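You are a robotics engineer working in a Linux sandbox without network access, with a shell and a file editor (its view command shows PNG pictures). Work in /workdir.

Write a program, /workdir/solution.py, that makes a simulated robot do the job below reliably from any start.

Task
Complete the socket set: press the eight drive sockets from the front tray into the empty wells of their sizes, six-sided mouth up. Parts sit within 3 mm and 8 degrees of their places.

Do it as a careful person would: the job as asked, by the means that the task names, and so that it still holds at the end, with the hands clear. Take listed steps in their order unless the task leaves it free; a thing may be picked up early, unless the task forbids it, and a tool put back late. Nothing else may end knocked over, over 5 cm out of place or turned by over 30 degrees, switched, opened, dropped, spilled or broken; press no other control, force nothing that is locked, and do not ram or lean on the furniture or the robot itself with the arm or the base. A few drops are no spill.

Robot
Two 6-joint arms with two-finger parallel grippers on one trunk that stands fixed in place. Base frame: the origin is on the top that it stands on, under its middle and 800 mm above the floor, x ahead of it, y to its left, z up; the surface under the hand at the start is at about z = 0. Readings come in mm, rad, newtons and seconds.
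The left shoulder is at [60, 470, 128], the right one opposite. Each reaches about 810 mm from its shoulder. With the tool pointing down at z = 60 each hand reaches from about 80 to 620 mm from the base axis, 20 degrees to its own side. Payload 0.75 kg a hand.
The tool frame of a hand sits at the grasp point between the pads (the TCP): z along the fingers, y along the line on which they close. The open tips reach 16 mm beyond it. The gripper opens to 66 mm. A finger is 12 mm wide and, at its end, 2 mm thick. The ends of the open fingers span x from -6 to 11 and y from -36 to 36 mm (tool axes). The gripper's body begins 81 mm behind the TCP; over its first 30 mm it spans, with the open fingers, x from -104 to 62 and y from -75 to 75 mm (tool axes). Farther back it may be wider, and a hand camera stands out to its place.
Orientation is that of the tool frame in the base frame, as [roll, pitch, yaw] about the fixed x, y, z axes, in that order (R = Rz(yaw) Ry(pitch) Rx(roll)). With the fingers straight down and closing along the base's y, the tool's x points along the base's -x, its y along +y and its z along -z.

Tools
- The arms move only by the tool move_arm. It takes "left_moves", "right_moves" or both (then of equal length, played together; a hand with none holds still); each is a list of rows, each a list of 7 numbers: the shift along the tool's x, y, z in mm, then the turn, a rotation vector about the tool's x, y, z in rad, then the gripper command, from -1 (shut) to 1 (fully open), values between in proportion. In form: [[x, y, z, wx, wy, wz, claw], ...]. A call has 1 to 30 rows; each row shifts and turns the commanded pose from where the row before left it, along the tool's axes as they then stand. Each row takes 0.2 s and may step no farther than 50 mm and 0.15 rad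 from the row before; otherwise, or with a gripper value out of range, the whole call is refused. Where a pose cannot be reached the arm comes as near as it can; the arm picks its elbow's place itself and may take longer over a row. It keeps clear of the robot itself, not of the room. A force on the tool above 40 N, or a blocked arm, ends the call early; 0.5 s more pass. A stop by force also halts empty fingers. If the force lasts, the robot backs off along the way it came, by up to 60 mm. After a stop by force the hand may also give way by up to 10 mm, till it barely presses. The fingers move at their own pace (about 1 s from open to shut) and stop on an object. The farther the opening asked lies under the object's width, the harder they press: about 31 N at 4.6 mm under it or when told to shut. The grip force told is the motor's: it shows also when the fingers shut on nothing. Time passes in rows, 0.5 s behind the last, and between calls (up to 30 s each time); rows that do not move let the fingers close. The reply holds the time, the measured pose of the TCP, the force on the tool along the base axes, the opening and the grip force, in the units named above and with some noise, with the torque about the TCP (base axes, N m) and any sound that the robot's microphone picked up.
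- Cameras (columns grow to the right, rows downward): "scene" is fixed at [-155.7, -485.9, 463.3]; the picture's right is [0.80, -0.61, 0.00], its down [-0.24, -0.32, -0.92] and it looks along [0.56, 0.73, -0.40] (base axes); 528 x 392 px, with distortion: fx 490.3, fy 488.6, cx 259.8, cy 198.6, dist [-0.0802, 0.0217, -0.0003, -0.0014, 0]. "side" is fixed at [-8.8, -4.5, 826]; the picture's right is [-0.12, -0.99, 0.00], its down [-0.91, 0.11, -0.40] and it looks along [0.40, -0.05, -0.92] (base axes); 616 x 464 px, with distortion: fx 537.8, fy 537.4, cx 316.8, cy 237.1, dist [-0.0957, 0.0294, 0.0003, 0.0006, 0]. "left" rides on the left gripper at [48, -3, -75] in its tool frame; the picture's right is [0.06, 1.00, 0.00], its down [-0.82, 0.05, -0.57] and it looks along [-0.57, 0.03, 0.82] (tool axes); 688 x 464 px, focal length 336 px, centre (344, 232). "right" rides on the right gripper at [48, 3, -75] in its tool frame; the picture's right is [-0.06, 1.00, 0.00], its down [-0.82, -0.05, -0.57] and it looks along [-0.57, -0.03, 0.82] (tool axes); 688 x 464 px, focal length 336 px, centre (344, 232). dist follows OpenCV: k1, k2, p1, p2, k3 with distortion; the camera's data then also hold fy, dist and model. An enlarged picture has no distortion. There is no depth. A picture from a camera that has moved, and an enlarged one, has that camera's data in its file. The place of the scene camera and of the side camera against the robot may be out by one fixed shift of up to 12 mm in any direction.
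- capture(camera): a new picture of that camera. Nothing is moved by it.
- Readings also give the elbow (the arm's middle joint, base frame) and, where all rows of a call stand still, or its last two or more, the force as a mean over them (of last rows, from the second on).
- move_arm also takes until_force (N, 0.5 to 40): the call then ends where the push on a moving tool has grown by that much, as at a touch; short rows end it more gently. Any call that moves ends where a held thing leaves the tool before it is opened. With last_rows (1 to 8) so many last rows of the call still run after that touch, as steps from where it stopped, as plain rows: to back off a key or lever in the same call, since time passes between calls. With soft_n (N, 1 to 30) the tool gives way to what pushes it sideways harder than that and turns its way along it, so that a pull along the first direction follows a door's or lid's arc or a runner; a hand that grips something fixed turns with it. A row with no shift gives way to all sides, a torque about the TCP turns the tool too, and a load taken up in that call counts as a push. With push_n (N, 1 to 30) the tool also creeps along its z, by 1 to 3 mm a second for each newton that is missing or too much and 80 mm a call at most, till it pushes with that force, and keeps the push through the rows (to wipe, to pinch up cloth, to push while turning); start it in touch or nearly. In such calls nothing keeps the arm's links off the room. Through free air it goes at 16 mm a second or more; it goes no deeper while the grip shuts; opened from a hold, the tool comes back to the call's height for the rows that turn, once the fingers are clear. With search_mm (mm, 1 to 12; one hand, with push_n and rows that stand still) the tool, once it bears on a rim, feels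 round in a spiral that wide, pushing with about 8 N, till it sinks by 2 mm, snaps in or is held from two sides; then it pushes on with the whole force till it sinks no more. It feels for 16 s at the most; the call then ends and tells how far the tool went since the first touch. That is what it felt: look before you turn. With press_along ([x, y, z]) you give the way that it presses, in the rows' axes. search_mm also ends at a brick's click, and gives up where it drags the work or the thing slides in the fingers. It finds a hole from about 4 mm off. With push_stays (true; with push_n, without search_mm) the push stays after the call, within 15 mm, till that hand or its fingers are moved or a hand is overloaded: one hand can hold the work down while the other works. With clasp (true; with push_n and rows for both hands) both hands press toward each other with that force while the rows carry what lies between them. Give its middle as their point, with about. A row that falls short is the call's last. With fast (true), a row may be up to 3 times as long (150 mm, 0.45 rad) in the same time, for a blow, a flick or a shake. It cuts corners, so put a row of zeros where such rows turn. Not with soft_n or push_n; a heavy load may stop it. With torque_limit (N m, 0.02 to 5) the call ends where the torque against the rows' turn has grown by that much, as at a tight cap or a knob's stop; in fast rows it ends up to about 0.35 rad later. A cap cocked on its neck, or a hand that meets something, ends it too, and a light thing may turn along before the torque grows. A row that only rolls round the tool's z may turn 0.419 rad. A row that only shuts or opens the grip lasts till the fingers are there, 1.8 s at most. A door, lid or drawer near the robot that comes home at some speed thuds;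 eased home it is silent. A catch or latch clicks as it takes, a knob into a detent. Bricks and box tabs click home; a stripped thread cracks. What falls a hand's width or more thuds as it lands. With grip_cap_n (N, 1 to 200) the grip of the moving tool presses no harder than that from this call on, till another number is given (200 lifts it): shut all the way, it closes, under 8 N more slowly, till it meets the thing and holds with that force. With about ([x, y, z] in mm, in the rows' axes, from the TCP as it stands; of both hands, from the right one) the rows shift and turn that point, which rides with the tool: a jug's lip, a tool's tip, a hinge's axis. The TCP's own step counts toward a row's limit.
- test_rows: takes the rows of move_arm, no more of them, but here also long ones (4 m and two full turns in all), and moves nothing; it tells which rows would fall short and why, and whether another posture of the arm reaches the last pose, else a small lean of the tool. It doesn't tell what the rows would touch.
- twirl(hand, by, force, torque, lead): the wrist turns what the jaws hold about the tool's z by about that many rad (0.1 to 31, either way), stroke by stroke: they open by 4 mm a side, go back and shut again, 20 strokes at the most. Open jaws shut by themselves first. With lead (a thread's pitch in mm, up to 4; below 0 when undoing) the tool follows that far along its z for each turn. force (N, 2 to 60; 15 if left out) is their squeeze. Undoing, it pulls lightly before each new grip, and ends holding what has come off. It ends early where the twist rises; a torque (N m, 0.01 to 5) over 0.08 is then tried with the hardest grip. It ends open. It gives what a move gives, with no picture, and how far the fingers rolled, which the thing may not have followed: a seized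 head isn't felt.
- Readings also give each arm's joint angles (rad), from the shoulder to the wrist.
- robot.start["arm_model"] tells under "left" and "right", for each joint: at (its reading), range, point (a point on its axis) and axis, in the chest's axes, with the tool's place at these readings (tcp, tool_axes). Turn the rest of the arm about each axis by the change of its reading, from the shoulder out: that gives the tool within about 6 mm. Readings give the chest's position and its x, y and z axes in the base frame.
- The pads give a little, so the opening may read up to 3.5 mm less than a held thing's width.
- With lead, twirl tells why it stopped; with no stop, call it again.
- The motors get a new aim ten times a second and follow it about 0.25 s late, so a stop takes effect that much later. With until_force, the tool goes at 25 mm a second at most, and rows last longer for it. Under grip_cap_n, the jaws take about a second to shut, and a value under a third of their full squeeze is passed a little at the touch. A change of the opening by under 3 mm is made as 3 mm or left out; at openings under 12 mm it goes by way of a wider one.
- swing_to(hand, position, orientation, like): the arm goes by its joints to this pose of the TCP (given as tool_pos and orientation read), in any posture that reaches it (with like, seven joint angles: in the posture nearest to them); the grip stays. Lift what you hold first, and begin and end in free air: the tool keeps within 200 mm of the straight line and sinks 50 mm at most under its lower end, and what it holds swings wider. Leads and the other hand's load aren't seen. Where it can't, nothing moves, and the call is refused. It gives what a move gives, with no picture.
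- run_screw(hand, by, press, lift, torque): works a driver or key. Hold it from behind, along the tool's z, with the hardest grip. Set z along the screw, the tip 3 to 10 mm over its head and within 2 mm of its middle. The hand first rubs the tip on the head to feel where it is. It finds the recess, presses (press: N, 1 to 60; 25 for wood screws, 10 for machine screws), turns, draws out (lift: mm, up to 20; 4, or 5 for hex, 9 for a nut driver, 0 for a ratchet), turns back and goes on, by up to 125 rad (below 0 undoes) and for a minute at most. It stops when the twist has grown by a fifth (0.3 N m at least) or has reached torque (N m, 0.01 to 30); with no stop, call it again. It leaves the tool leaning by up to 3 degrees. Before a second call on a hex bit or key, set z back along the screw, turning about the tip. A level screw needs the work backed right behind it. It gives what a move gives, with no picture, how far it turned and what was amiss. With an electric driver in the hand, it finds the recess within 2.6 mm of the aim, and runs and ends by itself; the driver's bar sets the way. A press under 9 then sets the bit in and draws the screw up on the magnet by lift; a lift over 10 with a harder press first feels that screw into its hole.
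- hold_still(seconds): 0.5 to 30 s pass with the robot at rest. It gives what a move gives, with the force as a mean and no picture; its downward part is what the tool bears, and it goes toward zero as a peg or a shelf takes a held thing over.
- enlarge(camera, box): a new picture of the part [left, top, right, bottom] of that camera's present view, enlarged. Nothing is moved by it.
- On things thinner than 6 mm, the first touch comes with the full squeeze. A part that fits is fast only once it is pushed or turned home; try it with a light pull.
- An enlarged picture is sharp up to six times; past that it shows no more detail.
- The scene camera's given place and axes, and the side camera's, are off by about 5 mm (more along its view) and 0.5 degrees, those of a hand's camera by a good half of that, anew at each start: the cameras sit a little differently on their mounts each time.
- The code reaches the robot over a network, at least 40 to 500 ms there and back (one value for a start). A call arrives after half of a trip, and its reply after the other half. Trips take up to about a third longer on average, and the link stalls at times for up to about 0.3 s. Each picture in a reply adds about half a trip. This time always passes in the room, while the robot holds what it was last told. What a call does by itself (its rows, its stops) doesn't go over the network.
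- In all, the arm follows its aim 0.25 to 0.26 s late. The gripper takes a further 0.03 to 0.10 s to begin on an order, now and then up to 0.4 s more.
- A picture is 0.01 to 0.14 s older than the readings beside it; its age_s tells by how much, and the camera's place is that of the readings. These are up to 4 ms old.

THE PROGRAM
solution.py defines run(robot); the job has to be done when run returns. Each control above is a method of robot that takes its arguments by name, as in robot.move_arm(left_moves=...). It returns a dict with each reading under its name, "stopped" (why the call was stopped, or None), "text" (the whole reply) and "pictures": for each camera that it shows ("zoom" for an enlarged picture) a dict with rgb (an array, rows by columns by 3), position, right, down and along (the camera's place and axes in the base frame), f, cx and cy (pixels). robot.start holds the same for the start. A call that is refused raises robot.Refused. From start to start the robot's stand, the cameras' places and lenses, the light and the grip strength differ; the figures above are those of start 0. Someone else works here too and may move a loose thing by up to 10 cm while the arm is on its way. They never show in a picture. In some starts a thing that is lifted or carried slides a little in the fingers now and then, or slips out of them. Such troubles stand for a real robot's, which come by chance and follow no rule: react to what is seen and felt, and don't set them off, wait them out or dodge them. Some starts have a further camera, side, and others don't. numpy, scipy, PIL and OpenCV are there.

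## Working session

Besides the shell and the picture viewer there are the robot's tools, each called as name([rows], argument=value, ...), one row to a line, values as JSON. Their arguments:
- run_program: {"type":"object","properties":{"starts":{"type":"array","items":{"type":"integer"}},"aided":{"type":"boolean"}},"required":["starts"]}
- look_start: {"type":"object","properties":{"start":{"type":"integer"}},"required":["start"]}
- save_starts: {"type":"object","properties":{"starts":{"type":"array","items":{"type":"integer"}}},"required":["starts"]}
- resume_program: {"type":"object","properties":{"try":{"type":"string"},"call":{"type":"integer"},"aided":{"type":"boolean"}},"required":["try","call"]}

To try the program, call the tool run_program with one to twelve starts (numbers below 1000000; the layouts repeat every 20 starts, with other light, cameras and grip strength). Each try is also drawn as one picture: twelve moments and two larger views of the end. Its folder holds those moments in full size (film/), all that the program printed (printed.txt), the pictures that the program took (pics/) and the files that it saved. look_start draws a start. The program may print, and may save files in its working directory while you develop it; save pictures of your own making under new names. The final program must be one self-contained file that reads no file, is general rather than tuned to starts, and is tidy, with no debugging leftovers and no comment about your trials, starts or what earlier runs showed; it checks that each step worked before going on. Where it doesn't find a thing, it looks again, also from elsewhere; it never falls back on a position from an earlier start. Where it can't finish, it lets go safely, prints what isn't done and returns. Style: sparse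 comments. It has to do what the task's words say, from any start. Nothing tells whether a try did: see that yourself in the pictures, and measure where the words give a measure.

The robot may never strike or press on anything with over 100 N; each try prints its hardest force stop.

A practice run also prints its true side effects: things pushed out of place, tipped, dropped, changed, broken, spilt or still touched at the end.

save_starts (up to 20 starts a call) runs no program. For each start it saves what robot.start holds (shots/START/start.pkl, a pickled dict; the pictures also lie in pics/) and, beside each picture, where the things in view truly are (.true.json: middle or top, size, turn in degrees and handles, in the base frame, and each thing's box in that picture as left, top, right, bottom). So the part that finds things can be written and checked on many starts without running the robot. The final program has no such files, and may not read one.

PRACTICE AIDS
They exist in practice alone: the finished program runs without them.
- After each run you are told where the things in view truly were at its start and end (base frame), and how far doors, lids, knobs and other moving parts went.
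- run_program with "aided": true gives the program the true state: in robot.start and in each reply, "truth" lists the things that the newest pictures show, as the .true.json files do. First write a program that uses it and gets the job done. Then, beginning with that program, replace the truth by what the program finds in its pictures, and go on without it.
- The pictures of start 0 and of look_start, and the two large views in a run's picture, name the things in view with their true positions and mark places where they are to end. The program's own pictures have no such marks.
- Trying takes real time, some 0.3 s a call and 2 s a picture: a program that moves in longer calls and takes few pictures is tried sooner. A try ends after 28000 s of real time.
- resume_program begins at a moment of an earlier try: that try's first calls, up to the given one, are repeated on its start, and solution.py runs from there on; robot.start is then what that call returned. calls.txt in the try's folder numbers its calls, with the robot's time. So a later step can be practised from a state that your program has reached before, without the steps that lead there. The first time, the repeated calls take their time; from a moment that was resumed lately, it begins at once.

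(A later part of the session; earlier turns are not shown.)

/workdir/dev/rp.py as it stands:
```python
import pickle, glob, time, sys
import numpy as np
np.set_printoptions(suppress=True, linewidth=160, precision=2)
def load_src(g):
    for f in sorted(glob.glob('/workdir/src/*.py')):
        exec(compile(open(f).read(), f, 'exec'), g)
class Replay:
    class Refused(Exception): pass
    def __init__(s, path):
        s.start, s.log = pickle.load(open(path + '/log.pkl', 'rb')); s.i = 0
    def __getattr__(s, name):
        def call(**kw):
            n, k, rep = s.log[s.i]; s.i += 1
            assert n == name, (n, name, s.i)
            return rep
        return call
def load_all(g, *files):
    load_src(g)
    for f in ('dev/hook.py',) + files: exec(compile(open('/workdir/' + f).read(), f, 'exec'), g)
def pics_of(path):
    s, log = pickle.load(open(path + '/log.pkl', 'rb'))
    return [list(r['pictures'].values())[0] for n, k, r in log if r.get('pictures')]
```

run_program(starts=[54,55,56,57,58,59,83,84,86,87,100,101])

```text
start 54: the program ran to its end; ended at 674 s after 523 calls; force stops 0; side effects: none; picture: runs/051_start54/film.png
truly, at the start (base frame, mm): three-eighths drive socket middle [261.0, 108.0, 23.0], turned -90.0 degrees; three-eighths drive socket middle [260.0, -64.0, 23.0], turned -90.0 degrees; three-eighths drive socket middle [260.0, 22.0, 23.0], turned 83.0 degrees; three-eighths drive socket middle [279.0, 151.0, 21.0], turned 83.0 degrees; three-eighths drive socket middle [260.0, -150.0, 21.0], turned 78.0 degrees; three-eighths drive socket middle [278.0, -21.0, 21.0], turned 87.0 degrees; quarter drive socket middle [279.0, 65.0, 20.0], turned 80.0 degrees; quarter drive socket middle [270.0, -116.0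, 20.0], turned -9.0 degrees; small ratchet reversing lever middle [351.0, 144.0, 36.0], turned to -24.0 degrees (shut -24.0, open 24.0); small ratchet release button middle [352.0, 163.0, 36.0], slid to -0.0 (shut 0.0, open 2.0); small ratchet middle [352.0, 102.0, 30.0], turned -90.0 degrees; nylon pouch middle [383.0, -106.0, 28.0]; large ratchet reversing lever middle [419.0, 142.0, 36.0], turned to -24.0 degrees (shut -24.0, open 24.0); large ratchet release button middle [421.0, 166.0, 36.0], slid to -0.0 (shut 0.0, open 2.0); quarter drive socket middle [329.0, 220.0, 26.0], turned -42.0 degrees; quarter drive socket middle [310.0, 220.0, 26.0], turned 89.0 degrees
truly, at the end (base frame, mm): three-eighths drive socket middle [458.0, 29.0, 23.0], turned -120.0 degrees; three-eighths drive socket middle [459.0, 96.0, 23.0], turned -108.0 degrees; three-eighths drive socket middle [460.0, -56.0, 23.0], turned 103.0 degrees; three-eighths drive socket middle [462.0, 175.0, 25.0], turned 47.0 degrees; three-eighths drive socket middle [463.0, -151.0, 25.0], turned 109.0 degrees; three-eighths drive socket middle [437.0, 217.0, 25.0], turned 149.0 degrees; quarter drive socket middle [275.0, -218.0, 26.0], turned 9.0 degrees; quarter drive socket middle [228.0, 220.0, 26.0], turned 59.0 degrees; flange nut middle [260.0, 282.0, 23.0], turned -90.0 degrees; wide stud washer middle [260.0, 282.0, 19.0], turned -90.0 degrees; flange nut middle [371.0, 278.0, 23.0], turned -90.0 degrees; steel parts dish middle [270.0, -430.0, 21.0], turned -90.0 degrees; wide stud washer middle [371.0, 278.0, 19.0], turned -90.0 degrees; quarter drive socket middle [292.0, -218.0, 26.0], turned 153.0 degrees; quarter drive socket middle [274.0, 220.0, 26.0], turned 90.0 degrees; quarter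 drive socket middle [310.0, -218.0, 26.0], turned 87.0 degrees
truly, parts that move: small ratchet reversing lever turns from -24 (shut) to 24 (open) degrees: -24 at the start, -24 to -24 on the way, -24 at the end; small ratchet release button slides from 0 (shut) to 2 (open) mm: -0 at the start, -0 to -0 on the way, -0 at the end; large ratchet reversing lever turns from -24 (shut) to 24 (open) degrees: -24 at the start, -24 to -24 on the way, -24 at the end; large ratchet release button slides from 0 (shut) to 2 (open) mm: -0 at the start, -0 to -0 on the way, -0 at the end
all 8 sockets are seated

start 55: the program ran to its end; ended at 951 s after 624 calls; force stops 0; side effects: none; picture: runs/051_start55/film.png
truly, at the start (base frame, mm): three-eighths drive socket middle [261.0, 108.0, 23.0], turned -90.0 degrees; three-eighths drive socket middle [260.0, -64.0, 23.0], turned -90.0 degrees; three-eighths drive socket middle [260.0, 22.0, 23.0], turned 83.0 degrees; three-eighths drive socket middle [279.0, 151.0, 21.0], turned 83.0 degrees; three-eighths drive socket middle [260.0, -150.0, 21.0], turned 78.0 degrees; three-eighths drive socket middle [278.0, -21.0, 21.0], turned 87.0 degrees; quarter drive socket middle [279.0, 65.0, 20.0], turned 80.0 degrees; quarter drive socket middle [270.0, -116.0, 20.0], turned -9.0 degrees; small ratchet reversing lever middle [351.0, 144.0, 36.0], turned to -24.0 degrees (shut -24.0, open 24.0); small ratchet release button middle [352.0, 163.0, 36.0], slid to -0.0 (shut 0.0, open 2.0); small ratchet middle [352.0, 102.0, 30.0], turned -90.0 degrees; quarter drive socket middle [259.0, -218.0, 26.0], turned -12.0 degrees; nylon pouch middle [383.0, -106.0, 28.0]; quarter drive socket middle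 [244.0, -218.0, 26.0], turned 159.0 degrees; quarter drive socket middle [292.0, -218.0, 26.0], turned 153.0 degrees; quarter drive socket middle [229.0, -218.0, 26.0], turned -173.0 degrees
truly, at the end (base frame, mm): three-eighths drive socket middle [458.0, 29.0, 23.0], turned -123.0 degrees; three-eighths drive socket middle [459.0, 97.0, 23.0], turned -113.0 degrees; three-eighths drive socket middle [460.0, -56.0, 23.0], turned 99.0 degrees; three-eighths drive socket middle [462.0, 175.0, 25.0], turned -1.0 degrees; three-eighths drive socket middle [463.0, -151.0, 25.0], turned 107.0 degrees; three-eighths drive socket middle [437.0, 217.0, 25.0], turned 149.0 degrees; quarter drive socket middle [275.0, -218.0, 26.0], turned 12.0 degrees; quarter drive socket middle [228.0, 220.0, 26.0], turned 60.0 degrees; flange nut middle [260.0, 282.0, 23.0], turned -90.0 degrees; wide stud washer middle [260.0, 282.0, 19.0], turned -90.0 degrees; steel parts dish middle [270.0, -430.0, 21.0], turned -90.0 degrees; quarter drive socket middle [292.0, -218.0, 26.0], turned 153.0 degrees; flange nut middle [371.0, 278.0, 23.0], turned -90.0 degrees; quarter drive socket middle [310.0, -218.0, 26.0], turned 87.0 degrees; quarter drive socket middle [259.0, -218.0, 26.0], turned -12.0 degrees; quarter drive socket middle [329.0, -218.0, 26.0], turned -115.0 degrees
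truly, parts that move: small ratchet reversing lever turns from -24 (shut) to 24 (open) degrees: -24 at the start, -24 to -24 on the way, -24 at the end; small ratchet release button slides from 0 (shut) to 2 (open) mm: -0 at the start, -0 to -0 on the way, -0 at the end; large ratchet reversing lever turns from -24 (shut) to 24 (open) degrees: -24 at the start, -24 to -24 on the way, -24 at the end; large ratchet release button slides from 0 (shut) to 2 (open) mm: -0 at the start, -0 to -0 on the way, -0 at the end
a move fell short: stopped in row 7 (left hand): the held thing left the tool; the commanded pose is now the measured one
all 8 sockets are seated

start 56: the program ran to its end; ended at 2239 s after 1511 calls; force stops 2, the hardest at 40 N; side effects: none; picture: runs/051_start56/film.png
truly, at the start (base frame, mm): three-eighths drive socket middle [261.0, 108.0, 23.0], turned -90.0 degrees; three-eighths drive socket middle [260.0, -64.0, 23.0], turned -90.0 degrees; three-eighths drive socket middle [260.0, 22.0, 23.0], turned 83.0 degrees; three-eighths drive socket middle [279.0, 151.0, 21.0], turned 83.0 degrees; three-eighths drive socket middle [260.0, -150.0, 21.0], turned 78.0 degrees; three-eighths drive socket middle [278.0, -21.0, 21.0], turned 87.0 degrees; quarter drive socket middle [279.0, 65.0, 20.0], turned 80.0 degrees; quarter drive socket middle [270.0, -116.0, 20.0], turned -9.0 degrees; small ratchet release button middle [352.0, 163.0, 36.0], slid to -0.0 (shut 0.0, open 2.0); small ratchet reversing lever middle [351.0, 144.0, 36.0], turned to -24.0 degrees (shut -24.0, open 24.0); small ratchet middle [352.0, 102.0, 30.0], turned -90.0 degrees; quarter drive socket middle [329.0, 220.0, 26.0], turned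 -42.0 degrees; quarter drive socket middle [310.0, 220.0, 26.0], turned 89.0 degrees; quarter drive socket middle [351.0, 218.0, 26.0], turned 150.0 degrees; large ratchet release button middle [421.0, 166.0, 36.0], slid to -0.0 (shut 0.0, open 2.0); large ratchet reversing lever middle [419.0, 142.0, 36.0], turned to -24.0 degrees (shut -24.0, open 24.0)
truly, at the end (base frame, mm): three-eighths drive socket middle [458.0, 30.0, 23.0], turned -120.0 degrees; three-eighths drive socket middle [459.0, 97.0, 23.0], turned -109.0 degrees; three-eighths drive socket middle [460.0, -56.0, 23.0], turned 101.0 degrees; three-eighths drive socket middle [462.0, 174.0, 25.0], turned 49.0 degrees; three-eighths drive socket middle [463.0, -151.0, 25.0], turned 108.0 degrees; three-eighths drive socket middle [438.0, 218.0, 25.0], turned 154.0 degrees; quarter drive socket middle [275.0, -219.0, 26.0], turned 9.0 degrees; quarter drive socket middle [233.0, 220.0, 26.0], turned 52.0 degrees; flange nut middle [260.0, 282.0, 23.0], turned -90.0 degrees; wide stud washer middle [260.0, 282.0, 19.0], turned -90.0 degrees; flange nut middle [371.0, 278.0, 23.0], turned -90.0 degrees; wide stud washer middle [371.0, 278.0, 19.0], turned -90.0 degrees; steel parts dish middle [270.0, -430.0, 21.0], turned -90.0 degrees; quarter drive socket middle [291.0, 220.0, 26.0], turned 88.0 degrees; quarter drive socket middle [310.0, 220.0, 26.0], turned 89.0 degrees; quarter drive socket middle [275.0, 220.0, 26.0], turned 90.0 degrees
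truly, parts that move: small ratchet release button slides from 0 (shut) to 2 (open) mm: -0 at the start, -0 to -0 on the way, -0 at the end; small ratchet reversing lever turns from -24 (shut) to 24 (open) degrees: -24 at the start, -24 to -24 on the way, -24 at the end; large ratchet release button slides from 0 (shut) to 2 (open) mm: -0 at the start, -0 to -0 on the way, -0 at the end; large ratchet reversing lever turns from -24 (shut) to 24 (open) degrees: -24 at the start, -24 to -24 on the way, -24 at the end
a move fell short: stopped in row 3 (left hand): the force on the tool passed its limit at 40 N (the readings are from after the stop); the commanded pose is now the measured one
a socket did not go home in its well
a socket did not go home in its well
a socket did not go home in its well
a socket did not go home in its well
a move fell short: stopped in row 3 (left hand): the force on the tool passed its limit at 40 N (the readings are from after the stop); the commanded pose is now the measured one
the fingers did not get down beside a fallen socket
the fingers did not get down beside a fallen socket
the fingers did not get down beside a fallen socket
no lying socket was found in the tray
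not done: 1 of the 8 sockets are not seated

start 57: the program ran to its end; ended at 662 s after 529 calls; force stops 0; side effects: none; picture: runs/051_start57/film.png
truly, at the start (base frame, mm): three-eighths drive socket middle [261.0, 108.0, 23.0], turned -90.0 degrees; three-eighths drive socket middle [260.0, -64.0, 23.0], turned -90.0 degrees; three-eighths drive socket middle [260.0, 22.0, 23.0], turned 83.0 degrees; three-eighths drive socket middle [279.0, 151.0, 21.0], turned 83.0 degrees; three-eighths drive socket middle [260.0, -150.0, 21.0], turned 78.0 degrees; three-eighths drive socket middle [278.0, -21.0, 21.0], turned 87.0 degrees; quarter drive socket middle [279.0, 65.0, 20.0], turned 80.0 degrees; quarter drive socket middle [270.0, -116.0, 20.0], turned -9.0 degrees; small ratchet reversing lever middle [351.0, 144.0, 36.0], turned to -24.0 degrees (shut -24.0, open 24.0); small ratchet release button middle [352.0, 163.0, 36.0], slid to -0.0 (shut 0.0, open 2.0); small ratchet middle [352.0, 102.0, 30.0], turned -90.0 degrees; nylon pouch middle [383.0, -106.0, 28.0]; large ratchet reversing lever middle [419.0, 142.0, 36.0], turned to -24.0 degrees (shut -24.0, open 24.0); large ratchet release button middle [421.0, 166.0, 36.0], slid to -0.0 (shut 0.0, open 2.0); quarter drive socket middle [310.0, -218.0, 26.0], turned 87.0 degrees; quarter drive socket middle [329.0, -218.0, 26.0], turned -115.0 degrees
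truly, at the end (base frame, mm): three-eighths drive socket middle [458.0, 30.0, 23.0], turned -120.0 degrees; three-eighths drive socket middle [458.0, 97.0, 23.0], turned -111.0 degrees; three-eighths drive socket middle [460.0, -56.0, 23.0], turned 102.0 degrees; three-eighths drive socket middle [462.0, 174.0, 25.0], turned 47.0 degrees; three-eighths drive socket middle [462.0, -152.0, 25.0], turned 110.0 degrees; three-eighths drive socket middle [438.0, 217.0, 25.0], turned 151.0 degrees; quarter drive socket middle [275.0, -218.0, 26.0], turned 9.0 degrees; quarter drive socket middle [228.0, 221.0, 26.0], turned 61.0 degrees; flange nut middle [260.0, 282.0, 23.0], turned -90.0 degrees; wide stud washer middle [260.0, 282.0, 19.0], turned -90.0 degrees; flange nut middle [371.0, 278.0, 23.0], turned -90.0 degrees; wide stud washer middle [371.0, 278.0, 19.0], turned -90.0 degrees; steel parts dish middle [270.0, -430.0, 21.0], turned -90.0 degrees; quarter drive socket middle [291.0, 220.0, 26.0], turned 88.0 degrees; quarter drive socket middle [274.0, 220.0, 26.0], turned 90.0 degrees; quarter drive socket middle [310.0, 221.0, 26.0], turned 89.0 degrees
truly, parts that move: small ratchet reversing lever turns from -24 (shut) to 24 (open) degrees: -24 at the start, -24 to -24 on the way, -24 at the end; small ratchet release button slides from 0 (shut) to 2 (open) mm: -0 at the start, -0 to -0 on the way, -0 at the end; large ratchet reversing lever turns from -24 (shut) to 24 (open) degrees: -24 at the start, -24 to -24 on the way, -24 at the end; large ratchet release button slides from 0 (shut) to 2 (open) mm: -0 at the start, -0 to -0 on the way, -0 at the end
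all 8 sockets are seated

start 58: the program ran to its end; ended at 779 s after 593 calls; force stops 0; side effects: none; picture: runs/051_start58/film.png
truly, at the start (base frame, mm): three-eighths drive socket middle [261.0, 108.0, 23.0], turned -90.0 degrees; three-eighths drive socket middle [260.0, -64.0, 23.0], turned -90.0 degrees; three-eighths drive socket middle [260.0, 22.0, 23.0], turned 83.0 degrees; three-eighths drive socket middle [279.0, 151.0, 21.0], turned 83.0 degrees; three-eighths drive socket middle [260.0, -150.0, 21.0], turned 78.0 degrees; three-eighths drive socket middle [278.0, -21.0, 21.0], turned 87.0 degrees; quarter drive socket middle [279.0, 65.0, 20.0], turned 80.0 degrees; quarter drive socket middle [270.0, -116.0, 20.0], turned -9.0 degrees; small ratchet reversing lever middle [351.0, 144.0, 36.0], turned to -24.0 degrees (shut -24.0, open 24.0); small ratchet release button middle [352.0, 163.0, 36.0], slid to -0.0 (shut 0.0, open 2.0); small ratchet middle [352.0, 102.0, 30.0], turned -90.0 degrees; large ratchet reversing lever middle [419.0, 142.0, 36.0], turned to -24.0 degrees (shut -24.0, open 24.0); large ratchet release button middle [421.0, 166.0, 36.0], slid to -0.0 (shut 0.0, open 2.0); spinner handle middle [385.0, 93.0, 24.0], turned -102.0 degrees; large ratchet middle [420.0, 81.0, 28.0], turned -90.0 degrees; quarter drive socket middle [329.0, 220.0, 26.0], turned -42.0 degrees
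truly, at the end (base frame, mm): three-eighths drive socket middle [458.0, 29.0, 23.0], turned -120.0 degrees; three-eighths drive socket middle [458.0, 97.0, 23.0], turned -160.0 degrees; three-eighths drive socket middle [459.0, -56.0, 23.0], turned 100.0 degrees; three-eighths drive socket middle [461.0, 174.0, 25.0], turned 51.0 degrees; three-eighths drive socket middle [463.0, -151.0, 25.0], turned 106.0 degrees; three-eighths drive socket middle [438.0, 218.0, 25.0], turned 102.0 degrees; quarter drive socket middle [275.0, -218.0, 26.0], turned 10.0 degrees; quarter drive socket middle [229.0, 220.0, 26.0], turned 59.0 degrees; flange nut middle [260.0, 282.0, 23.0], turned -90.0 degrees; wide stud washer middle [260.0, 282.0, 19.0], turned -90.0 degrees; steel parts dish middle [270.0, -430.0, 21.0], turned -90.0 degrees; quarter drive socket middle [291.0, 220.0, 26.0], turned 88.0 degrees; quarter drive socket middle [274.0, 220.0, 26.0], turned 90.0 degrees; quarter drive socket middle [310.0, 220.0, 26.0], turned 89.0 degrees; quarter drive socket middle [293.0, -218.0, 26.0], turned 153.0 degrees; quarter drive socket middle [257.0, 220.0, 26.0], turned -105.0 degrees
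truly, parts that move: small ratchet reversing lever turns from -24 (shut) to 24 (open) degrees: -24 at the start, -24 to -24 on the way, -24 at the end; small ratchet release button slides from 0 (shut) to 2 (open) mm: -0 at the start, -0 to -0 on the way, -0 at the end; large ratchet reversing lever turns from -24 (shut) to 24 (open) degrees: -24 at the start, -24 to -24 on the way, -24 at the end; large ratchet release button slides from 0 (shut) to 2 (open) mm: -0 at the start, -0 to -0 on the way, -0 at the end
a move fell short: stopped in row 6 (left hand): the held thing left the tool; the commanded pose is now the measured one
a move fell short: stopped in row 5 (left hand): the held thing left the tool; the commanded pose is now the measured one
all 8 sockets are seated

start 59: the program ran to its end; ended at 764 s after 533 calls; force stops 0; side effects: none; picture: runs/051_start59/film.png
truly, at the start (base frame, mm): three-eighths drive socket middle [261.0, 108.0, 23.0], turned -90.0 degrees; three-eighths drive socket middle [260.0, -64.0, 23.0], turned -90.0 degrees; three-eighths drive socket middle [260.0, 22.0, 23.0], turned 83.0 degrees; three-eighths drive socket middle [279.0, 151.0, 21.0], turned 83.0 degrees; three-eighths drive socket middle [260.0, -150.0, 21.0], turned 78.0 degrees; three-eighths drive socket middle [278.0, -21.0, 21.0], turned 87.0 degrees; quarter drive socket middle [279.0, 65.0, 20.0], turned 80.0 degrees; quarter drive socket middle [270.0, -116.0, 20.0], turned -9.0 degrees; small ratchet reversing lever middle [351.0, 144.0, 36.0], turned to -24.0 degrees (shut -24.0, open 24.0); small ratchet release button middle [352.0, 163.0, 36.0], slid to -0.0 (shut 0.0, open 2.0); small ratchet middle [352.0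, 102.0, 30.0], turned -90.0 degrees; nylon pouch middle [383.0, -106.0, 28.0]; quarter drive socket middle [310.0, -218.0, 26.0], turned 87.0 degrees; quarter drive socket middle [329.0, -218.0, 26.0], turned -115.0 degrees; quarter drive socket middle [292.0, -218.0, 26.0], turned 153.0 degrees; quarter drive socket middle [350.0, -218.0, 26.0], turned 6.0 degrees
truly, at the end (base frame, mm): three-eighths drive socket middle [458.0, 30.0, 23.0], turned -121.0 degrees; three-eighths drive socket middle [459.0, 96.0, 23.0], turned -115.0 degrees; three-eighths drive socket middle [460.0, -56.0, 23.0], turned 103.0 degrees; three-eighths drive socket middle [462.0, 174.0, 25.0], turned 60.0 degrees; three-eighths drive socket middle [463.0, -151.0, 25.0], turned 111.0 degrees; three-eighths drive socket middle [438.0, 217.0, 25.0], turned 146.0 degrees; quarter drive socket middle [275.0, -217.0, 26.0], turned 10.0 degrees; quarter drive socket middle [229.0, 220.0, 26.0], turned 70.0 degrees; flange nut middle [260.0, 282.0, 23.0], turned -90.0 degrees; wide stud washer middle [260.0, 282.0, 19.0], turned -90.0 degrees; flange nut middle [371.0, 278.0, 23.0], turned -90.0 degrees; steel parts dish middle [270.0, -430.0, 21.0], turned -90.0 degrees; wide stud washer middle [371.0, 278.0, 19.0], turned -90.0 degrees; quarter drive socket middle [292.0, -218.0, 26.0], turned 153.0 degrees; quarter drive socket middle [310.0, -218.0, 26.0], turned 87.0 degrees; quarter drive socket middle [259.0, -218.0, 26.0], turned -12.0 degrees
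truly, parts that move: small ratchet reversing lever turns from -24 (shut) to 24 (open) degrees: -24 at the start, -24 to -24 on the way, -24 at the end; small ratchet release button slides from 0 (shut) to 2 (open) mm: -0 at the start, -0 to -0 on the way, -0 at the end; large ratchet reversing lever turns from -24 (shut) to 24 (open) degrees: -24 at the start, -24 to -24 on the way, -24 at the end; large ratchet release button slides from 0 (shut) to 2 (open) mm: -0 at the start, -0 to -0 on the way, -0 at the end
all 8 sockets are seated

start 83: the program ran to its end; ended at 880 s after 601 calls; force stops 0; side effects: none; picture: runs/051_start83/film.png
truly, at the start (base frame, mm): three-eighths drive socket middle [311.0, 108.0, 23.0], turned -90.0 degrees; three-eighths drive socket middle [310.0, -64.0, 23.0], turned -90.0 degrees; three-eighths drive socket middle [310.0, 22.0, 23.0], turned 83.0 degrees; three-eighths drive socket middle [329.0, 151.0, 21.0], turned 83.0 degrees; three-eighths drive socket middle [310.0, -150.0, 21.0], turned 78.0 degrees; three-eighths drive socket middle [328.0, -21.0, 21.0], turned 87.0 degrees; quarter drive socket middle [329.0, 65.0, 20.0], turned 80.0 degrees; quarter drive socket middle [320.0, -116.0, 20.0], turned -9.0 degrees; small ratchet reversing lever middle [401.0, 144.0, 36.0], turned to -24.0 degrees (shut -24.0, open 24.0); small ratchet release button middle [402.0, 163.0, 36.0], slid to -0.0 (shut 0.0, open 2.0); small ratchet middle [402.0, 102.0, 30.0], turned -90.0 degrees; quarter drive socket middle [323.0, 220.0, 26.0], turned 90.0 degrees; quarter drive socket middle [307.0, 220.0, 26.0], turned -105.0 degrees; quarter drive socket middle [341.0, 220.0, 26.0], turned 88.0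 degrees; quarter drive socket middle [292.0, 220.0, 26.0], turned 36.0 degrees; quarter drive socket middle [360.0, 220.0, 26.0], turned 89.0 degrees
truly, at the end (base frame, mm): three-eighths drive socket middle [507.0, 29.0, 23.0], turned -81.0 degrees; three-eighths drive socket middle [509.0, 97.0, 23.0], turned -115.0 degrees; three-eighths drive socket middle [509.0, -56.0, 23.0], turned 110.0 degrees; three-eighths drive socket middle [512.0, 174.0, 25.0], turned 38.0 degrees; three-eighths drive socket middle [513.0, -151.0, 25.0], turned 120.0 degrees; three-eighths drive socket middle [488.0, 217.0, 25.0], turned 151.0 degrees; quarter drive socket middle [325.0, -218.0, 26.0], turned 16.0 degrees; quarter drive socket middle [278.0, 220.0, 26.0], turned 53.0 degrees; flange nut middle [310.0, 282.0, 23.0], turned -90.0 degrees; wide stud washer middle [310.0, 282.0, 19.0], turned -90.0 degrees; steel parts dish middle [320.0, -430.0, 21.0], turned -90.0 degrees; quarter drive socket middle [279.0, -218.0, 26.0], turned -173.0 degrees; quarter drive socket middle [294.0, -218.0, 26.0], turned 159.0 degrees; quarter drive socket middle [292.0, 220.0, 26.0], turned 36.0 degrees; quarter drive socket middle [264.0, 220.0, 26.0], turned 98.0 degrees; quarter drive socket middle [264.0, -218.0, 26.0], turned -21.0 degrees
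truly, parts that move: small ratchet reversing lever turns from -24 (shut) to 24 (open) degrees: -24 at the start, -24 to -24 on the way, -24 at the end; small ratchet release button slides from 0 (shut) to 2 (open) mm: -0 at the start, -0 to -0 on the way, -0 at the end; large ratchet release button slides from 0 (shut) to 2 (open) mm: -0 at the start, -0 to -0 on the way, -0 at the end; large ratchet reversing lever turns from -24 (shut) to 24 (open) degrees: -24 at the start, -24 to -24 on the way, -24 at the end
all 8 sockets are seated

start 84: the program ran to its end; ended at 898 s after 609 calls; force stops 0; side effects: none; picture: runs/051_start84/film.png
truly, at the start (base frame, mm): three-eighths drive socket middle [261.0, 58.0, 23.0], turned -90.0 degrees; three-eighths drive socket middle [260.0, -114.0, 23.0], turned -90.0 degrees; three-eighths drive socket middle [260.0, -28.0, 23.0], turned 83.0 degrees; three-eighths drive socket middle [279.0, 101.0, 21.0], turned 83.0 degrees; three-eighths drive socket middle [260.0, -200.0, 21.0], turned 78.0 degrees; three-eighths drive socket middle [278.0, -71.0, 21.0], turned 87.0 degrees; quarter drive socket middle [279.0, 15.0, 20.0], turned 80.0 degrees; quarter drive socket middle [270.0, -166.0, 20.0], turned -9.0 degrees; small ratchet reversing lever middle [351.0, 94.0, 36.0], turned to -24.0 degrees (shut -24.0, open 24.0); small ratchet middle [352.0, 52.0, 30.0], turned -90.0 degrees; small ratchet release button middle [352.0, 113.0, 36.0], slid to -0.0 (shut 0.0, open 2.0); large ratchet reversing lever middle [419.0, 92.0, 36.0], turned to -24.0 degrees (shut -24.0, open 24.0); nylon pouch middle [383.0, -156.0, 28.0]; spinner handle middle [385.0, 43.0, 24.0], turned -102.0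 degrees; large ratchet middle [420.0, 31.0, 28.0], turned -90.0 degrees; quarter drive socket middle [350.0, -268.0, 26.0], turned 6.0 degrees
truly, at the end (base frame, mm): three-eighths drive socket middle [457.0, -20.0, 23.0], turned -115.0 degrees; three-eighths drive socket middle [459.0, 47.0, 23.0], turned -109.0 degrees; three-eighths drive socket middle [459.0, -106.0, 23.0], turned 107.0 degrees; three-eighths drive socket middle [462.0, 124.0, 25.0], turned 54.0 degrees; three-eighths drive socket middle [462.0, -201.0, 25.0], turned 124.0 degrees; three-eighths drive socket middle [437.0, 168.0, 25.0], turned 152.0 degrees; quarter drive socket middle [275.0, -268.0, 26.0], turned 14.0 degrees; quarter drive socket middle [228.0, 170.0, 26.0], turned 18.0 degrees; quarter drive socket middle [292.0, -268.0, 26.0], turned 153.0 degrees; quarter drive socket middle [259.0, -268.0, 26.0], turned -12.0 degrees; quarter drive socket middle [244.0, -268.0, 26.0], turned 159.0 degrees; quarter drive socket middle [310.0, -268.0, 26.0], turned 87.0 degrees; quarter drive socket middle [229.0, -268.0, 26.0], turned -173.0 degrees; quarter drive socket middle [329.0, -268.0, 26.0], turned -115.0 degrees; quarter drive socket middle [214.0, -268.0, 26.0], turned -21.0 degrees; quarter drive socket middle [350.0, -268.0, 26.0], turned 6.0 degrees
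truly, parts that move: small ratchet reversing lever turns from -24 (shut) to 24 (open) degrees: -24 at the start, -24 to -24 on the way, -24 at the end; small ratchet release button slides from 0 (shut) to 2 (open) mm: -0 at the start, -0 to -0 on the way, -0 at the end; large ratchet reversing lever turns from -24 (shut) to 24 (open) degrees: -24 at the start, -24 to -24 on the way, -24 at the end; large ratchet release button slides from 0 (shut) to 2 (open) mm: -0 at the start, -0 to -0 on the way, -0 at the end
the socket of 28 x 30 mm is not where it was
the socket of 11 x 25 mm goes back for a new grasp
all 8 sockets are seated

start 86: the program ran to its end; ended at 746 s after 540 calls; force stops 0; side effects: none; picture: runs/051_start86/film.png
truly, at the start (base frame, mm): three-eighths drive socket middle [311.0, 108.0, 23.0], turned -90.0 degrees; three-eighths drive socket middle [310.0, -64.0, 23.0], turned -90.0 degrees; three-eighths drive socket middle [310.0, 22.0, 23.0], turned 83.0 degrees; three-eighths drive socket middle [329.0, 151.0, 21.0], turned 83.0 degrees; three-eighths drive socket middle [310.0, -150.0, 21.0], turned 78.0 degrees; three-eighths drive socket middle [328.0, -21.0, 21.0], turned 87.0 degrees; quarter drive socket middle [329.0, 65.0, 20.0], turned 80.0 degrees; quarter drive socket middle [320.0, -116.0, 20.0], turned -9.0 degrees; small ratchet release button middle [402.0, 163.0, 36.0], slid to -0.0 (shut 0.0, open 2.0); small ratchet reversing lever middle [401.0, 144.0, 36.0], turned to -24.0 degrees (shut -24.0, open 24.0); quarter drive socket middle [307.0, 220.0, 26.0], turned -105.0 degrees; quarter drive socket middle [292.0, 220.0, 26.0], turned 36.0 degrees; quarter drive socket middle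 [324.0, 220.0, 26.0], turned 90.0 degrees; quarter drive socket middle [341.0, 220.0, 26.0], turned 88.0 degrees; quarter drive socket middle [264.0, 220.0, 26.0], turned 98.0 degrees; quarter drive socket middle [360.0, 220.0, 26.0], turned 89.0 degrees
truly, at the end (base frame, mm): three-eighths drive socket middle [508.0, 31.0, 23.0], turned -79.0 degrees; three-eighths drive socket middle [509.0, 96.0, 23.0], turned -118.0 degrees; three-eighths drive socket middle [510.0, -57.0, 23.0], turned 108.0 degrees; three-eighths drive socket middle [511.0, 175.0, 25.0], turned 36.0 degrees; three-eighths drive socket middle [513.0, -151.0, 25.0], turned 120.0 degrees; three-eighths drive socket middle [488.0, 218.0, 25.0], turned 150.0 degrees; quarter drive socket middle [325.0, -218.0, 26.0], turned 14.0 degrees; quarter drive socket middle [278.0, 220.0, 26.0], turned 56.0 degrees; flange nut middle [310.0, 282.0, 23.0], turned -90.0 degrees; wide stud washer middle [310.0, 282.0, 19.0], turned -90.0 degrees; quarter drive socket middle [294.0, -218.0, 26.0], turned 159.0 degrees; quarter drive socket middle [279.0, -218.0, 26.0], turned -173.0 degrees; quarter drive socket middle [309.0, -218.0, 26.0], turned -12.0 degrees; steel parts dish middle [320.0, -430.0, 21.0], turned -90.0 degrees; quarter drive socket middle [264.0, -218.0, 26.0], turned -21.0 degrees; quarter drive socket middle [342.0, -218.0, 26.0], turned 153.0 degrees
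truly, parts that move: small ratchet release button slides from 0 (shut) to 2 (open) mm: -0 at the start, -0 to -0 on the way, -0 at the end; small ratchet reversing lever turns from -24 (shut) to 24 (open) degrees: -24 at the start, -24 to -24 on the way, -24 at the end; large ratchet release button slides from 0 (shut) to 2 (open) mm: -0 at the start, -0 to -0 on the way, -0 at the end; large ratchet reversing lever turns from -24 (shut) to 24 (open) degrees: -24 at the start, -24 to -24 on the way, -24 at the end
all 8 sockets are seated

start 87: the program ran to its end; ended at 784 s after 596 calls; force stops 0; side effects: none; picture: runs/051_start87/film.png
truly, at the start (base frame, mm): three-eighths drive socket middle [261.0, 58.0, 23.0], turned -90.0 degrees; three-eighths drive socket middle [260.0, -114.0, 23.0], turned -90.0 degrees; three-eighths drive socket middle [260.0, -28.0, 23.0], turned 83.0 degrees; three-eighths drive socket middle [279.0, 101.0, 21.0], turned 83.0 degrees; three-eighths drive socket middle [260.0, -200.0, 21.0], turned 78.0 degrees; three-eighths drive socket middle [278.0, -71.0, 21.0], turned 87.0 degrees; quarter drive socket middle [279.0, 15.0, 20.0], turned 80.0 degrees; quarter drive socket middle [270.0, -166.0, 20.0], turned -9.0 degrees; three-eighths drive socket middle [390.0, -268.0, 25.0], turned 120.0 degrees; three-eighths drive socket middle [412.0, -268.0, 25.0], turned -112.0 degrees; quarter drive socket middle [350.0, -268.0, 26.0], turned 6.0 degrees; three-eighths drive socket middle [434.0, -268.0, 25.0], turned 141.0 degrees; quarter drive socket middle [329.0, -268.0, 26.0], turned -115.0 degrees; three-eighths drive socket middle [457.0, -262.0, 25.0], turned -101.0 degrees; three-eighths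 drive socket middle [461.0, -242.0, 25.0], turned 43.0 degrees; nylon pouch middle [383.0, -156.0, 28.0]
truly, at the end (base frame, mm): three-eighths drive socket middle [458.0, -20.0, 23.0], turned -70.0 degrees; three-eighths drive socket middle [458.0, 47.0, 23.0], turned -108.0 degrees; three-eighths drive socket middle [459.0, -106.0, 23.0], turned 103.0 degrees; three-eighths drive socket middle [462.0, 124.0, 25.0], turned 57.0 degrees; three-eighths drive socket middle [463.0, -201.0, 25.0], turned 121.0 degrees; three-eighths drive socket middle [438.0, 167.0, 25.0], turned 150.0 degrees; quarter drive socket middle [275.0, -268.0, 26.0], turned 11.0 degrees; quarter drive socket middle [230.0, 171.0, 26.0], turned 21.0 degrees; quarter drive socket middle [292.0, -268.0, 26.0], turned 153.0 degrees; quarter drive socket middle [310.0, -268.0, 26.0], turned 87.0 degrees; quarter drive socket middle [259.0, -268.0, 26.0], turned -12.0 degrees; quarter drive socket middle [244.0, -268.0, 26.0], turned 159.0 degrees; quarter drive socket middle [329.0, -268.0, 26.0], turned -115.0 degrees; quarter drive socket middle [229.0, -268.0, 26.0], turned -173.0 degrees; pressure sensor middle [440.0, 450.0, 94.0], turned -90.0 degrees; quarter drive socket middle [350.0, -268.0, 26.0], turned 6.0 degrees
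truly, parts that move: small ratchet reversing lever turns from -24 (shut) to 24 (open) degrees: -24 at the start, -24 to -24 on the way, -24 at the end; small ratchet release button slides from 0 (shut) to 2 (open) mm: -0 at the start, -0 to -0 on the way, -0 at the end; large ratchet release button slides from 0 (shut) to 2 (open) mm: -0 at the start, -0 to -0 on the way, -0 at the end; large ratchet reversing lever turns from -24 (shut) to 24 (open) degrees: -24 at the start, -24 to -24 on the way, -24 at the end
the socket of 11 x 25 mm goes back for a new grasp
all 8 sockets are seated

start 100: the program ran to its end; ended at 849 s after 628 calls; force stops 0; side effects: none; picture: runs/051_start100/film.png
truly, at the start (base frame, mm): three-eighths drive socket middle [311.0, 108.0, 23.0], turned -90.0 degrees; three-eighths drive socket middle [310.0, -64.0, 23.0], turned -90.0 degrees; three-eighths drive socket middle [310.0, 22.0, 23.0], turned 83.0 degrees; three-eighths drive socket middle [329.0, 151.0, 21.0], turned 83.0 degrees; three-eighths drive socket middle [310.0, -150.0, 21.0], turned 78.0 degrees; three-eighths drive socket middle [328.0, -21.0, 21.0], turned 87.0 degrees; quarter drive socket middle [329.0, 65.0, 20.0], turned 80.0 degrees; quarter drive socket middle [320.0, -116.0, 20.0], turned -9.0 degrees; small ratchet release button middle [402.0, 163.0, 36.0], slid to -0.0 (shut 0.0, open 2.0); small ratchet reversing lever middle [401.0, 144.0, 36.0], turned to -24.0 degrees (shut -24.0, open 24.0); quarter drive socket middle [307.0, 220.0, 26.0], turned -105.0 degrees; quarter drive socket middle [292.0, 220.0, 26.0], turned 36.0 degrees; quarter drive socket middle [324.0, 220.0, 26.0], turned 90.0 degrees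; quarter drive socket middle [341.0, 220.0, 26.0], turned 88.0 degrees; quarter drive socket middle [264.0, 220.0, 26.0], turned 98.0 degrees; quarter drive socket middle [360.0, 220.0, 26.0], turned 89.0 degrees
truly, at the end (base frame, mm): three-eighths drive socket middle [507.0, 30.0, 23.0], turned -79.0 degrees; three-eighths drive socket middle [509.0, 97.0, 23.0], turned -119.0 degrees; three-eighths drive socket middle [510.0, -56.0, 23.0], turned 109.0 degrees; three-eighths drive socket middle [512.0, 174.0, 25.0], turned 40.0 degrees; three-eighths drive socket middle [513.0, -151.0, 25.0], turned 124.0 degrees; three-eighths drive socket middle [488.0, 217.0, 25.0], turned 154.0 degrees; quarter drive socket middle [325.0, -218.0, 26.0], turned 12.0 degrees; quarter drive socket middle [278.0, 220.0, 26.0], turned 55.0 degrees; flange nut middle [310.0, 282.0, 23.0], turned -90.0 degrees; wide stud washer middle [310.0, 282.0, 19.0], turned -90.0 degrees; steel parts dish middle [320.0, -430.0, 21.0], turned -90.0 degrees; quarter drive socket middle [292.0, 220.0, 26.0], turned 36.0 degrees; quarter drive socket middle [279.0, -218.0, 26.0], turned -173.0 degrees; quarter drive socket middle [294.0, -218.0, 26.0], turned 159.0 degrees; quarter drive socket middle [264.0, 220.0, 26.0], turned 98.0 degrees; quarter drive socket middle [307.0, 220.0, 26.0], turned -105.0 degrees
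truly, parts that move: small ratchet release button slides from 0 (shut) to 2 (open) mm: -0 at the start, -0 to -0 on the way, -0 at the end; small ratchet reversing lever turns from -24 (shut) to 24 (open) degrees: -24 at the start, -24 to -24 on the way, -24 at the end; large ratchet release button slides from 0 (shut) to 2 (open) mm: -0 at the start, -0 to -0 on the way, -0 at the end; large ratchet reversing lever turns from -24 (shut) to 24 (open) degrees: -24 at the start, -24 to -24 on the way, -24 at the end
all 8 sockets are seated

start 101: the program ran to its end; ended at 918 s after 601 calls; force stops 0; side effects: none; picture: runs/051_start101/film.png
truly, at the start (base frame, mm): three-eighths drive socket middle [261.0, 58.0, 23.0], turned -90.0 degrees; three-eighths drive socket middle [260.0, -114.0, 23.0], turned -90.0 degrees; three-eighths drive socket middle [260.0, -28.0, 23.0], turned 83.0 degrees; three-eighths drive socket middle [279.0, 101.0, 21.0], turned 83.0 degrees; three-eighths drive socket middle [260.0, -200.0, 21.0], turned 78.0 degrees; three-eighths drive socket middle [278.0, -71.0, 21.0], turned 87.0 degrees; quarter drive socket middle [279.0, 15.0, 20.0], turned 80.0 degrees; quarter drive socket middle [270.0, -166.0, 20.0], turned -9.0 degrees; small ratchet reversing lever middle [351.0, 94.0, 36.0], turned to -24.0 degrees (shut -24.0, open 24.0); small ratchet middle [352.0, 52.0, 30.0], turned -90.0 degrees; small ratchet release button middle [352.0, 113.0, 36.0], slid to -0.0 (shut 0.0, open 2.0); nylon pouch middle [383.0, -156.0, 28.0]; large ratchet reversing lever middle [419.0, 92.0, 36.0], turned to -24.0 degrees (shut -24.0, open 24.0); spinner handle middle [385.0, 43.0, 24.0], turned -102.0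 degrees; large ratchet middle [420.0, 31.0, 28.0], turned -90.0 degrees; large ratchet release button middle [421.0, 116.0, 36.0], slid to -0.0 (shut 0.0, open 2.0)
truly, at the end (base frame, mm): three-eighths drive socket middle [458.0, -20.0, 23.0], turned -64.0 degrees; three-eighths drive socket middle [459.0, 47.0, 23.0], turned -110.0 degrees; three-eighths drive socket middle [460.0, -106.0, 23.0], turned 104.0 degrees; three-eighths drive socket middle [462.0, 124.0, 25.0], turned 52.0 degrees; three-eighths drive socket middle [462.0, -202.0, 25.0], turned 120.0 degrees; three-eighths drive socket middle [438.0, 167.0, 25.0], turned 150.0 degrees; quarter drive socket middle [275.0, -268.0, 26.0], turned 12.0 degrees; quarter drive socket middle [228.0, 170.0, 26.0], turned 19.0 degrees; quarter drive socket middle [292.0, -268.0, 26.0], turned 153.0 degrees; quarter drive socket middle [259.0, -268.0, 26.0], turned -12.0 degrees; quarter drive socket middle [310.0, -268.0, 26.0], turned 87.0 degrees; quarter drive socket middle [244.0, -268.0, 26.0], turned 159.0 degrees; quarter drive socket middle [329.0, -268.0, 26.0], turned -115.0 degrees; quarter drive socket middle [229.0, -268.0, 26.0], turned -173.0 degrees; quarter drive socket middle [350.0, -268.0, 26.0], turned 6.0 degrees; quarter drive socket middle [214.0, -268.0, 26.0], turned -21.0 degrees
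truly, parts that move: small ratchet reversing lever turns from -24 (shut) to 24 (open) degrees: -24 at the start, -24 to -24 on the way, -24 at the end; small ratchet release button slides from 0 (shut) to 2 (open) mm: -0 at the start, -0 to -0 on the way, -0 at the end; large ratchet reversing lever turns from -24 (shut) to 24 (open) degrees: -24 at the start, -24 to -24 on the way, -24 at the end; large ratchet release button slides from 0 (shut) to 2 (open) mm: -0 at the start, -0 to -0 on the way, -0 at the end
the socket of 11 x 25 mm goes back for a new grasp
all 8 sockets are seated
```

```bash
cd /workdir; ls runs/051_start56 runs/051_start56/film; ls runs/051_start56/pics | wc -l; head -5 runs/051_start56/calls.txt | cut -c1-300; grep -n -i "force\|stop" runs/051_start56/calls.txt | head -10 | cut -c1-400
```

```text
runs/051_start56:
calls.txt
film
film.png
pics
printed.txt
solution.py

runs/051_start56/film:
00_0s.png
01_55s.png
02_120s.png
03_204s.png
04_317s.png
05_495s.png
06_756s.png
07_934s.png
08_1157s.png
09_1431s.png
10_1860s.png
11_2239s.png
572
1 3.5 s move_arm
2 5.8 s move_arm
3 6.7 s move_arm
4 6.8 s capture
5 9.1 s move_arm
```

View /workdir/runs/051_start56/film.png

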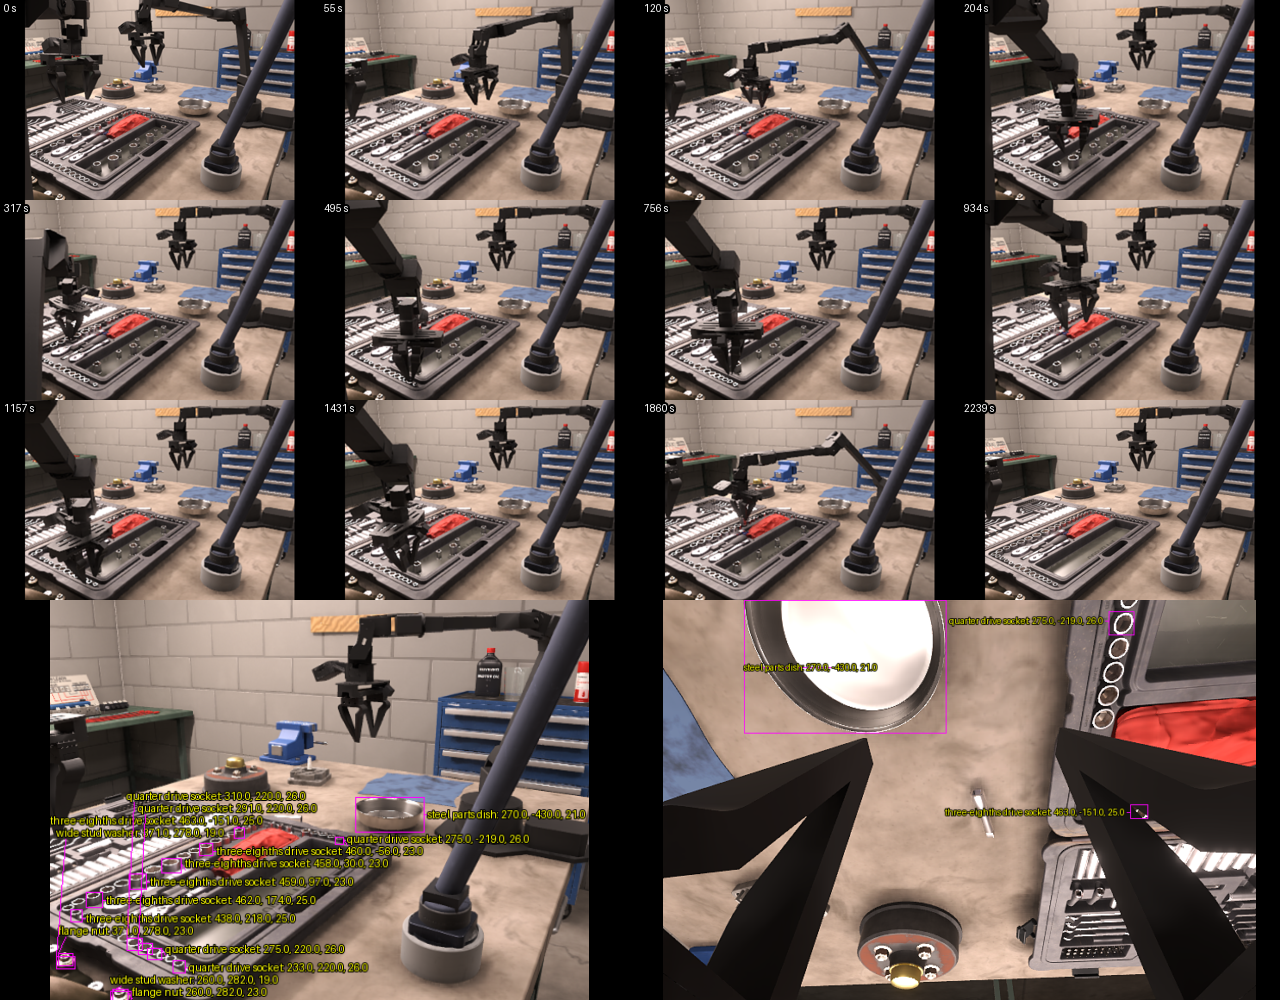

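```bash
cd /workdir; ls runs/051_start56/pics | grep png | sed -n 36,130p | tr '\n' ' '; awk '$NF!="move_arm"' runs/051_start56/calls.txt | sed -n 36,130p | awk '{printf "%s:%s:%s ", $1,$2,substr($4,1,1)}'; cat dev/sheet.py
```

```text
104_zoom.png 1063_left.png 1066_left.png 1069_left.png 1073_right.png 1077_right.png 107_zoom.png 1080_right.png 1084_zoom.png 1087_left.png 1090_left.png 1093_left.png 1096_left.png 1099_left.png 1102_left.png 1105_left.png 1108_left.png 1111_left.png 1114_left.png 1117_left.png 111_zoom.png 1121_right.png 1124_right.png 1128_right.png 1131_right.png 1134_right.png 1137_right.png 1140_right.png 1143_right.png 1146_right.png 1149_right.png 1152_right.png 1156_zoom.png 1159_zoom.png 1162_zoom.png 1165_zoom.png 1168_zoom.png 116_zoom.png 1171_zoom.png 1175_left.png 1192_left.png 119_zoom.png 1209_left.png 1226_left.png 123_zoom.png 1244_left.png 1260_left.png 1263_left.png 1266_left.png 126_zoom.png 1270_right.png 1273_right.png 1276_right.png 1279_right.png 1284_zoom.png 1288_zoom.png 1289_right.png 1298_zoom.png 130_zoom.png 1317_zoom.png 1333_zoom.png 1336_right.png 133_zoom.png 1344_zoom.png 1350_zoom.png 1351_right.png 1366_zoom.png 137_zoom.png 1382_zoom.png 1385_right.png 1394_zoom.png 1400_zoom.png 1401_right.png 140_zoom.png 1412_zoom.png 1428_zoom.png 1442_zoom.png 1446_left.png 144_zoom.png 1455_zoom.png 1461_zoom.png 1462_left.png 1471_zoom.png 147_zoom.png 1490_zoom.png 1503_zoom.png 1506_left.png 1516_zoom.png 151_zoom.png 1522_zoom.png 1523_left.png 1538_zoom.png 154_zoom.png 1553_zoom.png 1557_left.png 111:166.3:e 114:171.6:e 117:177.3:e 120:182.7:e 123:188.6:e 126:193.9:e 129:197.4:e 132:202.7:c 141:213.1:e 146:220.7:e 147:221.1:c 161:238.1:e 178:258.1:e 181:263.2:c 189:272.4:e 194:280.4:e 195:280.8:c 211:305.6:e 225:321.6:e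 228:327.3:c 237:338.0:e 244:349.4:e 245:349.8:c 253:358.9:e 268:387.6:e 281:402.5:e 293:416.3:e 309:436.7:c 312:440.9:c 315:445.1:c 319:455.0:c 322:459.2:c 325:463.3:c 329:474.2:e 340:487.3:e 352:501.1:e 366:517.3:e 370:523.2:c 373:527.5:c 376:531.9:c 380:542.0:c 383:546.4:c 386:550.5:c 390:561.4:e 401:574.6:e 413:588.4:e 428:605.9:e 432:611.8:c 435:616.1:c 438:620.4:c 442:630.6:c 445:634.9:c 448:639.2:c 452:650.4:e 464:665.4:e 476:679.1:e 491:696.6:e 495:702.6:c 498:707.1:c 501:711.6:c 505:721.9:c 508:726.4:c 511:730.8:c 515:742.2:e 526:756.2:e 538:770.0:e 553:787.5:e 557:793.5:c 560:798.3:c 563:803.0:c 567:813.6:c 570:818.1:c 573:822.5:c 577:833.9:e 589:849.0:e 602:864.1:e 618:885.5:c 621:890.3:c 624:895.1:c 628:905.9:c 631:910.6:c 634:914.8:c 638:926.6:e 641:931.7:c 644:935.2:c 647:939.1:c 650:942.6:c 653:946.3:c 656:950.1:c 659:953.5:c 662:956.7:c 665:960.5:c 668:963.6:c 671:967.4:c 675:977.6:c import sys, cv2, numpy as np
from rp import pics_of
ims = [p['rgb'] for p in pics_of('runs/' + sys.argv[1])]
print(len(ims))
sel = [ims[int(k)] for k in sys.argv[2:]]
n = 2 if len(sel) <= 4 else 3
w = 1032 // n; h = int(w * 464 / 688)
sel = [cv2.resize(i, (w, h), interpolation=cv2.INTER_AREA) for i in sel]
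while len(sel) % n: sel.append(sel[0] * 0)
cv2.imwrite('v/a.png', np.vstack([np.hstack(sel[i:i+n]) for i in range(0, len(sel), n)])[..., ::-1])
```

```bash
cd /workdir; cat > dev/sheet2.py <<'E'
import sys, cv2, numpy as np, glob
run=sys.argv[1]; cols=int(sys.argv[2]); w=1380//cols; h=int(w*464/688)
fs=sorted(glob.glob('runs/%s/pics/*.png'%run), key=lambda f:(int(f.split('/')[-1].split('_')[0]),f))
a,b=int(sys.argv[3]),int(sys.argv[4])
pat=sys.argv[5] if len(sys.argv)>5 else ''
sel=[]
for f in fs:
    n=int(f.split('/')[-1].split('_')[0])
    if a<=n<=b and pat in f:
        im=cv2.resize(cv2.imread(f),(w,h),interpolation=cv2.INTER_AREA)
        cv2.putText(im,f.split('/')[-1][:-4],(4,16),0,0.55,(0,255,255),2); sel.append(im)
while len(sel)%cols: sel.append(sel[0]*0)
cv2.imwrite('v/a.png', np.vstack([np.hstack(sel[i:i+cols]) for i in range(0,len(sel),cols)]))
print(len(sel))
E
ls runs/051_start56/pics | grep png | sort -n | sed -n 44,90p | tr '\n' ' '; python dev/sheet2.py 051_start56 3 240 420 zoom
```

```text
147_zoom.png 151_zoom.png 154_zoom.png 157_left.png 167_zoom.png 173_zoom.png 174_left.png 189_zoom.png 208_zoom.png 211_left.png 220_zoom.png 225_zoom.png 226_left.png 244_zoom.png 259_zoom.png 262_left.png 272_zoom.png 279_zoom.png 280_left.png 289_zoom.png 305_zoom.png 319_zoom.png 331_zoom.png 348_left.png 351_left.png 355_left.png 359_right.png 362_right.png 365_right.png 370_zoom.png 381_zoom.png 394_zoom.png 408_zoom.png 413_left.png 416_left.png 419_left.png 423_right.png 426_right.png 430_right.png 434_zoom.png 445_zoom.png 458_zoom.png 473_zoom.png 478_left.png 481_left.png 484_left.png 488_right.png 12
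```

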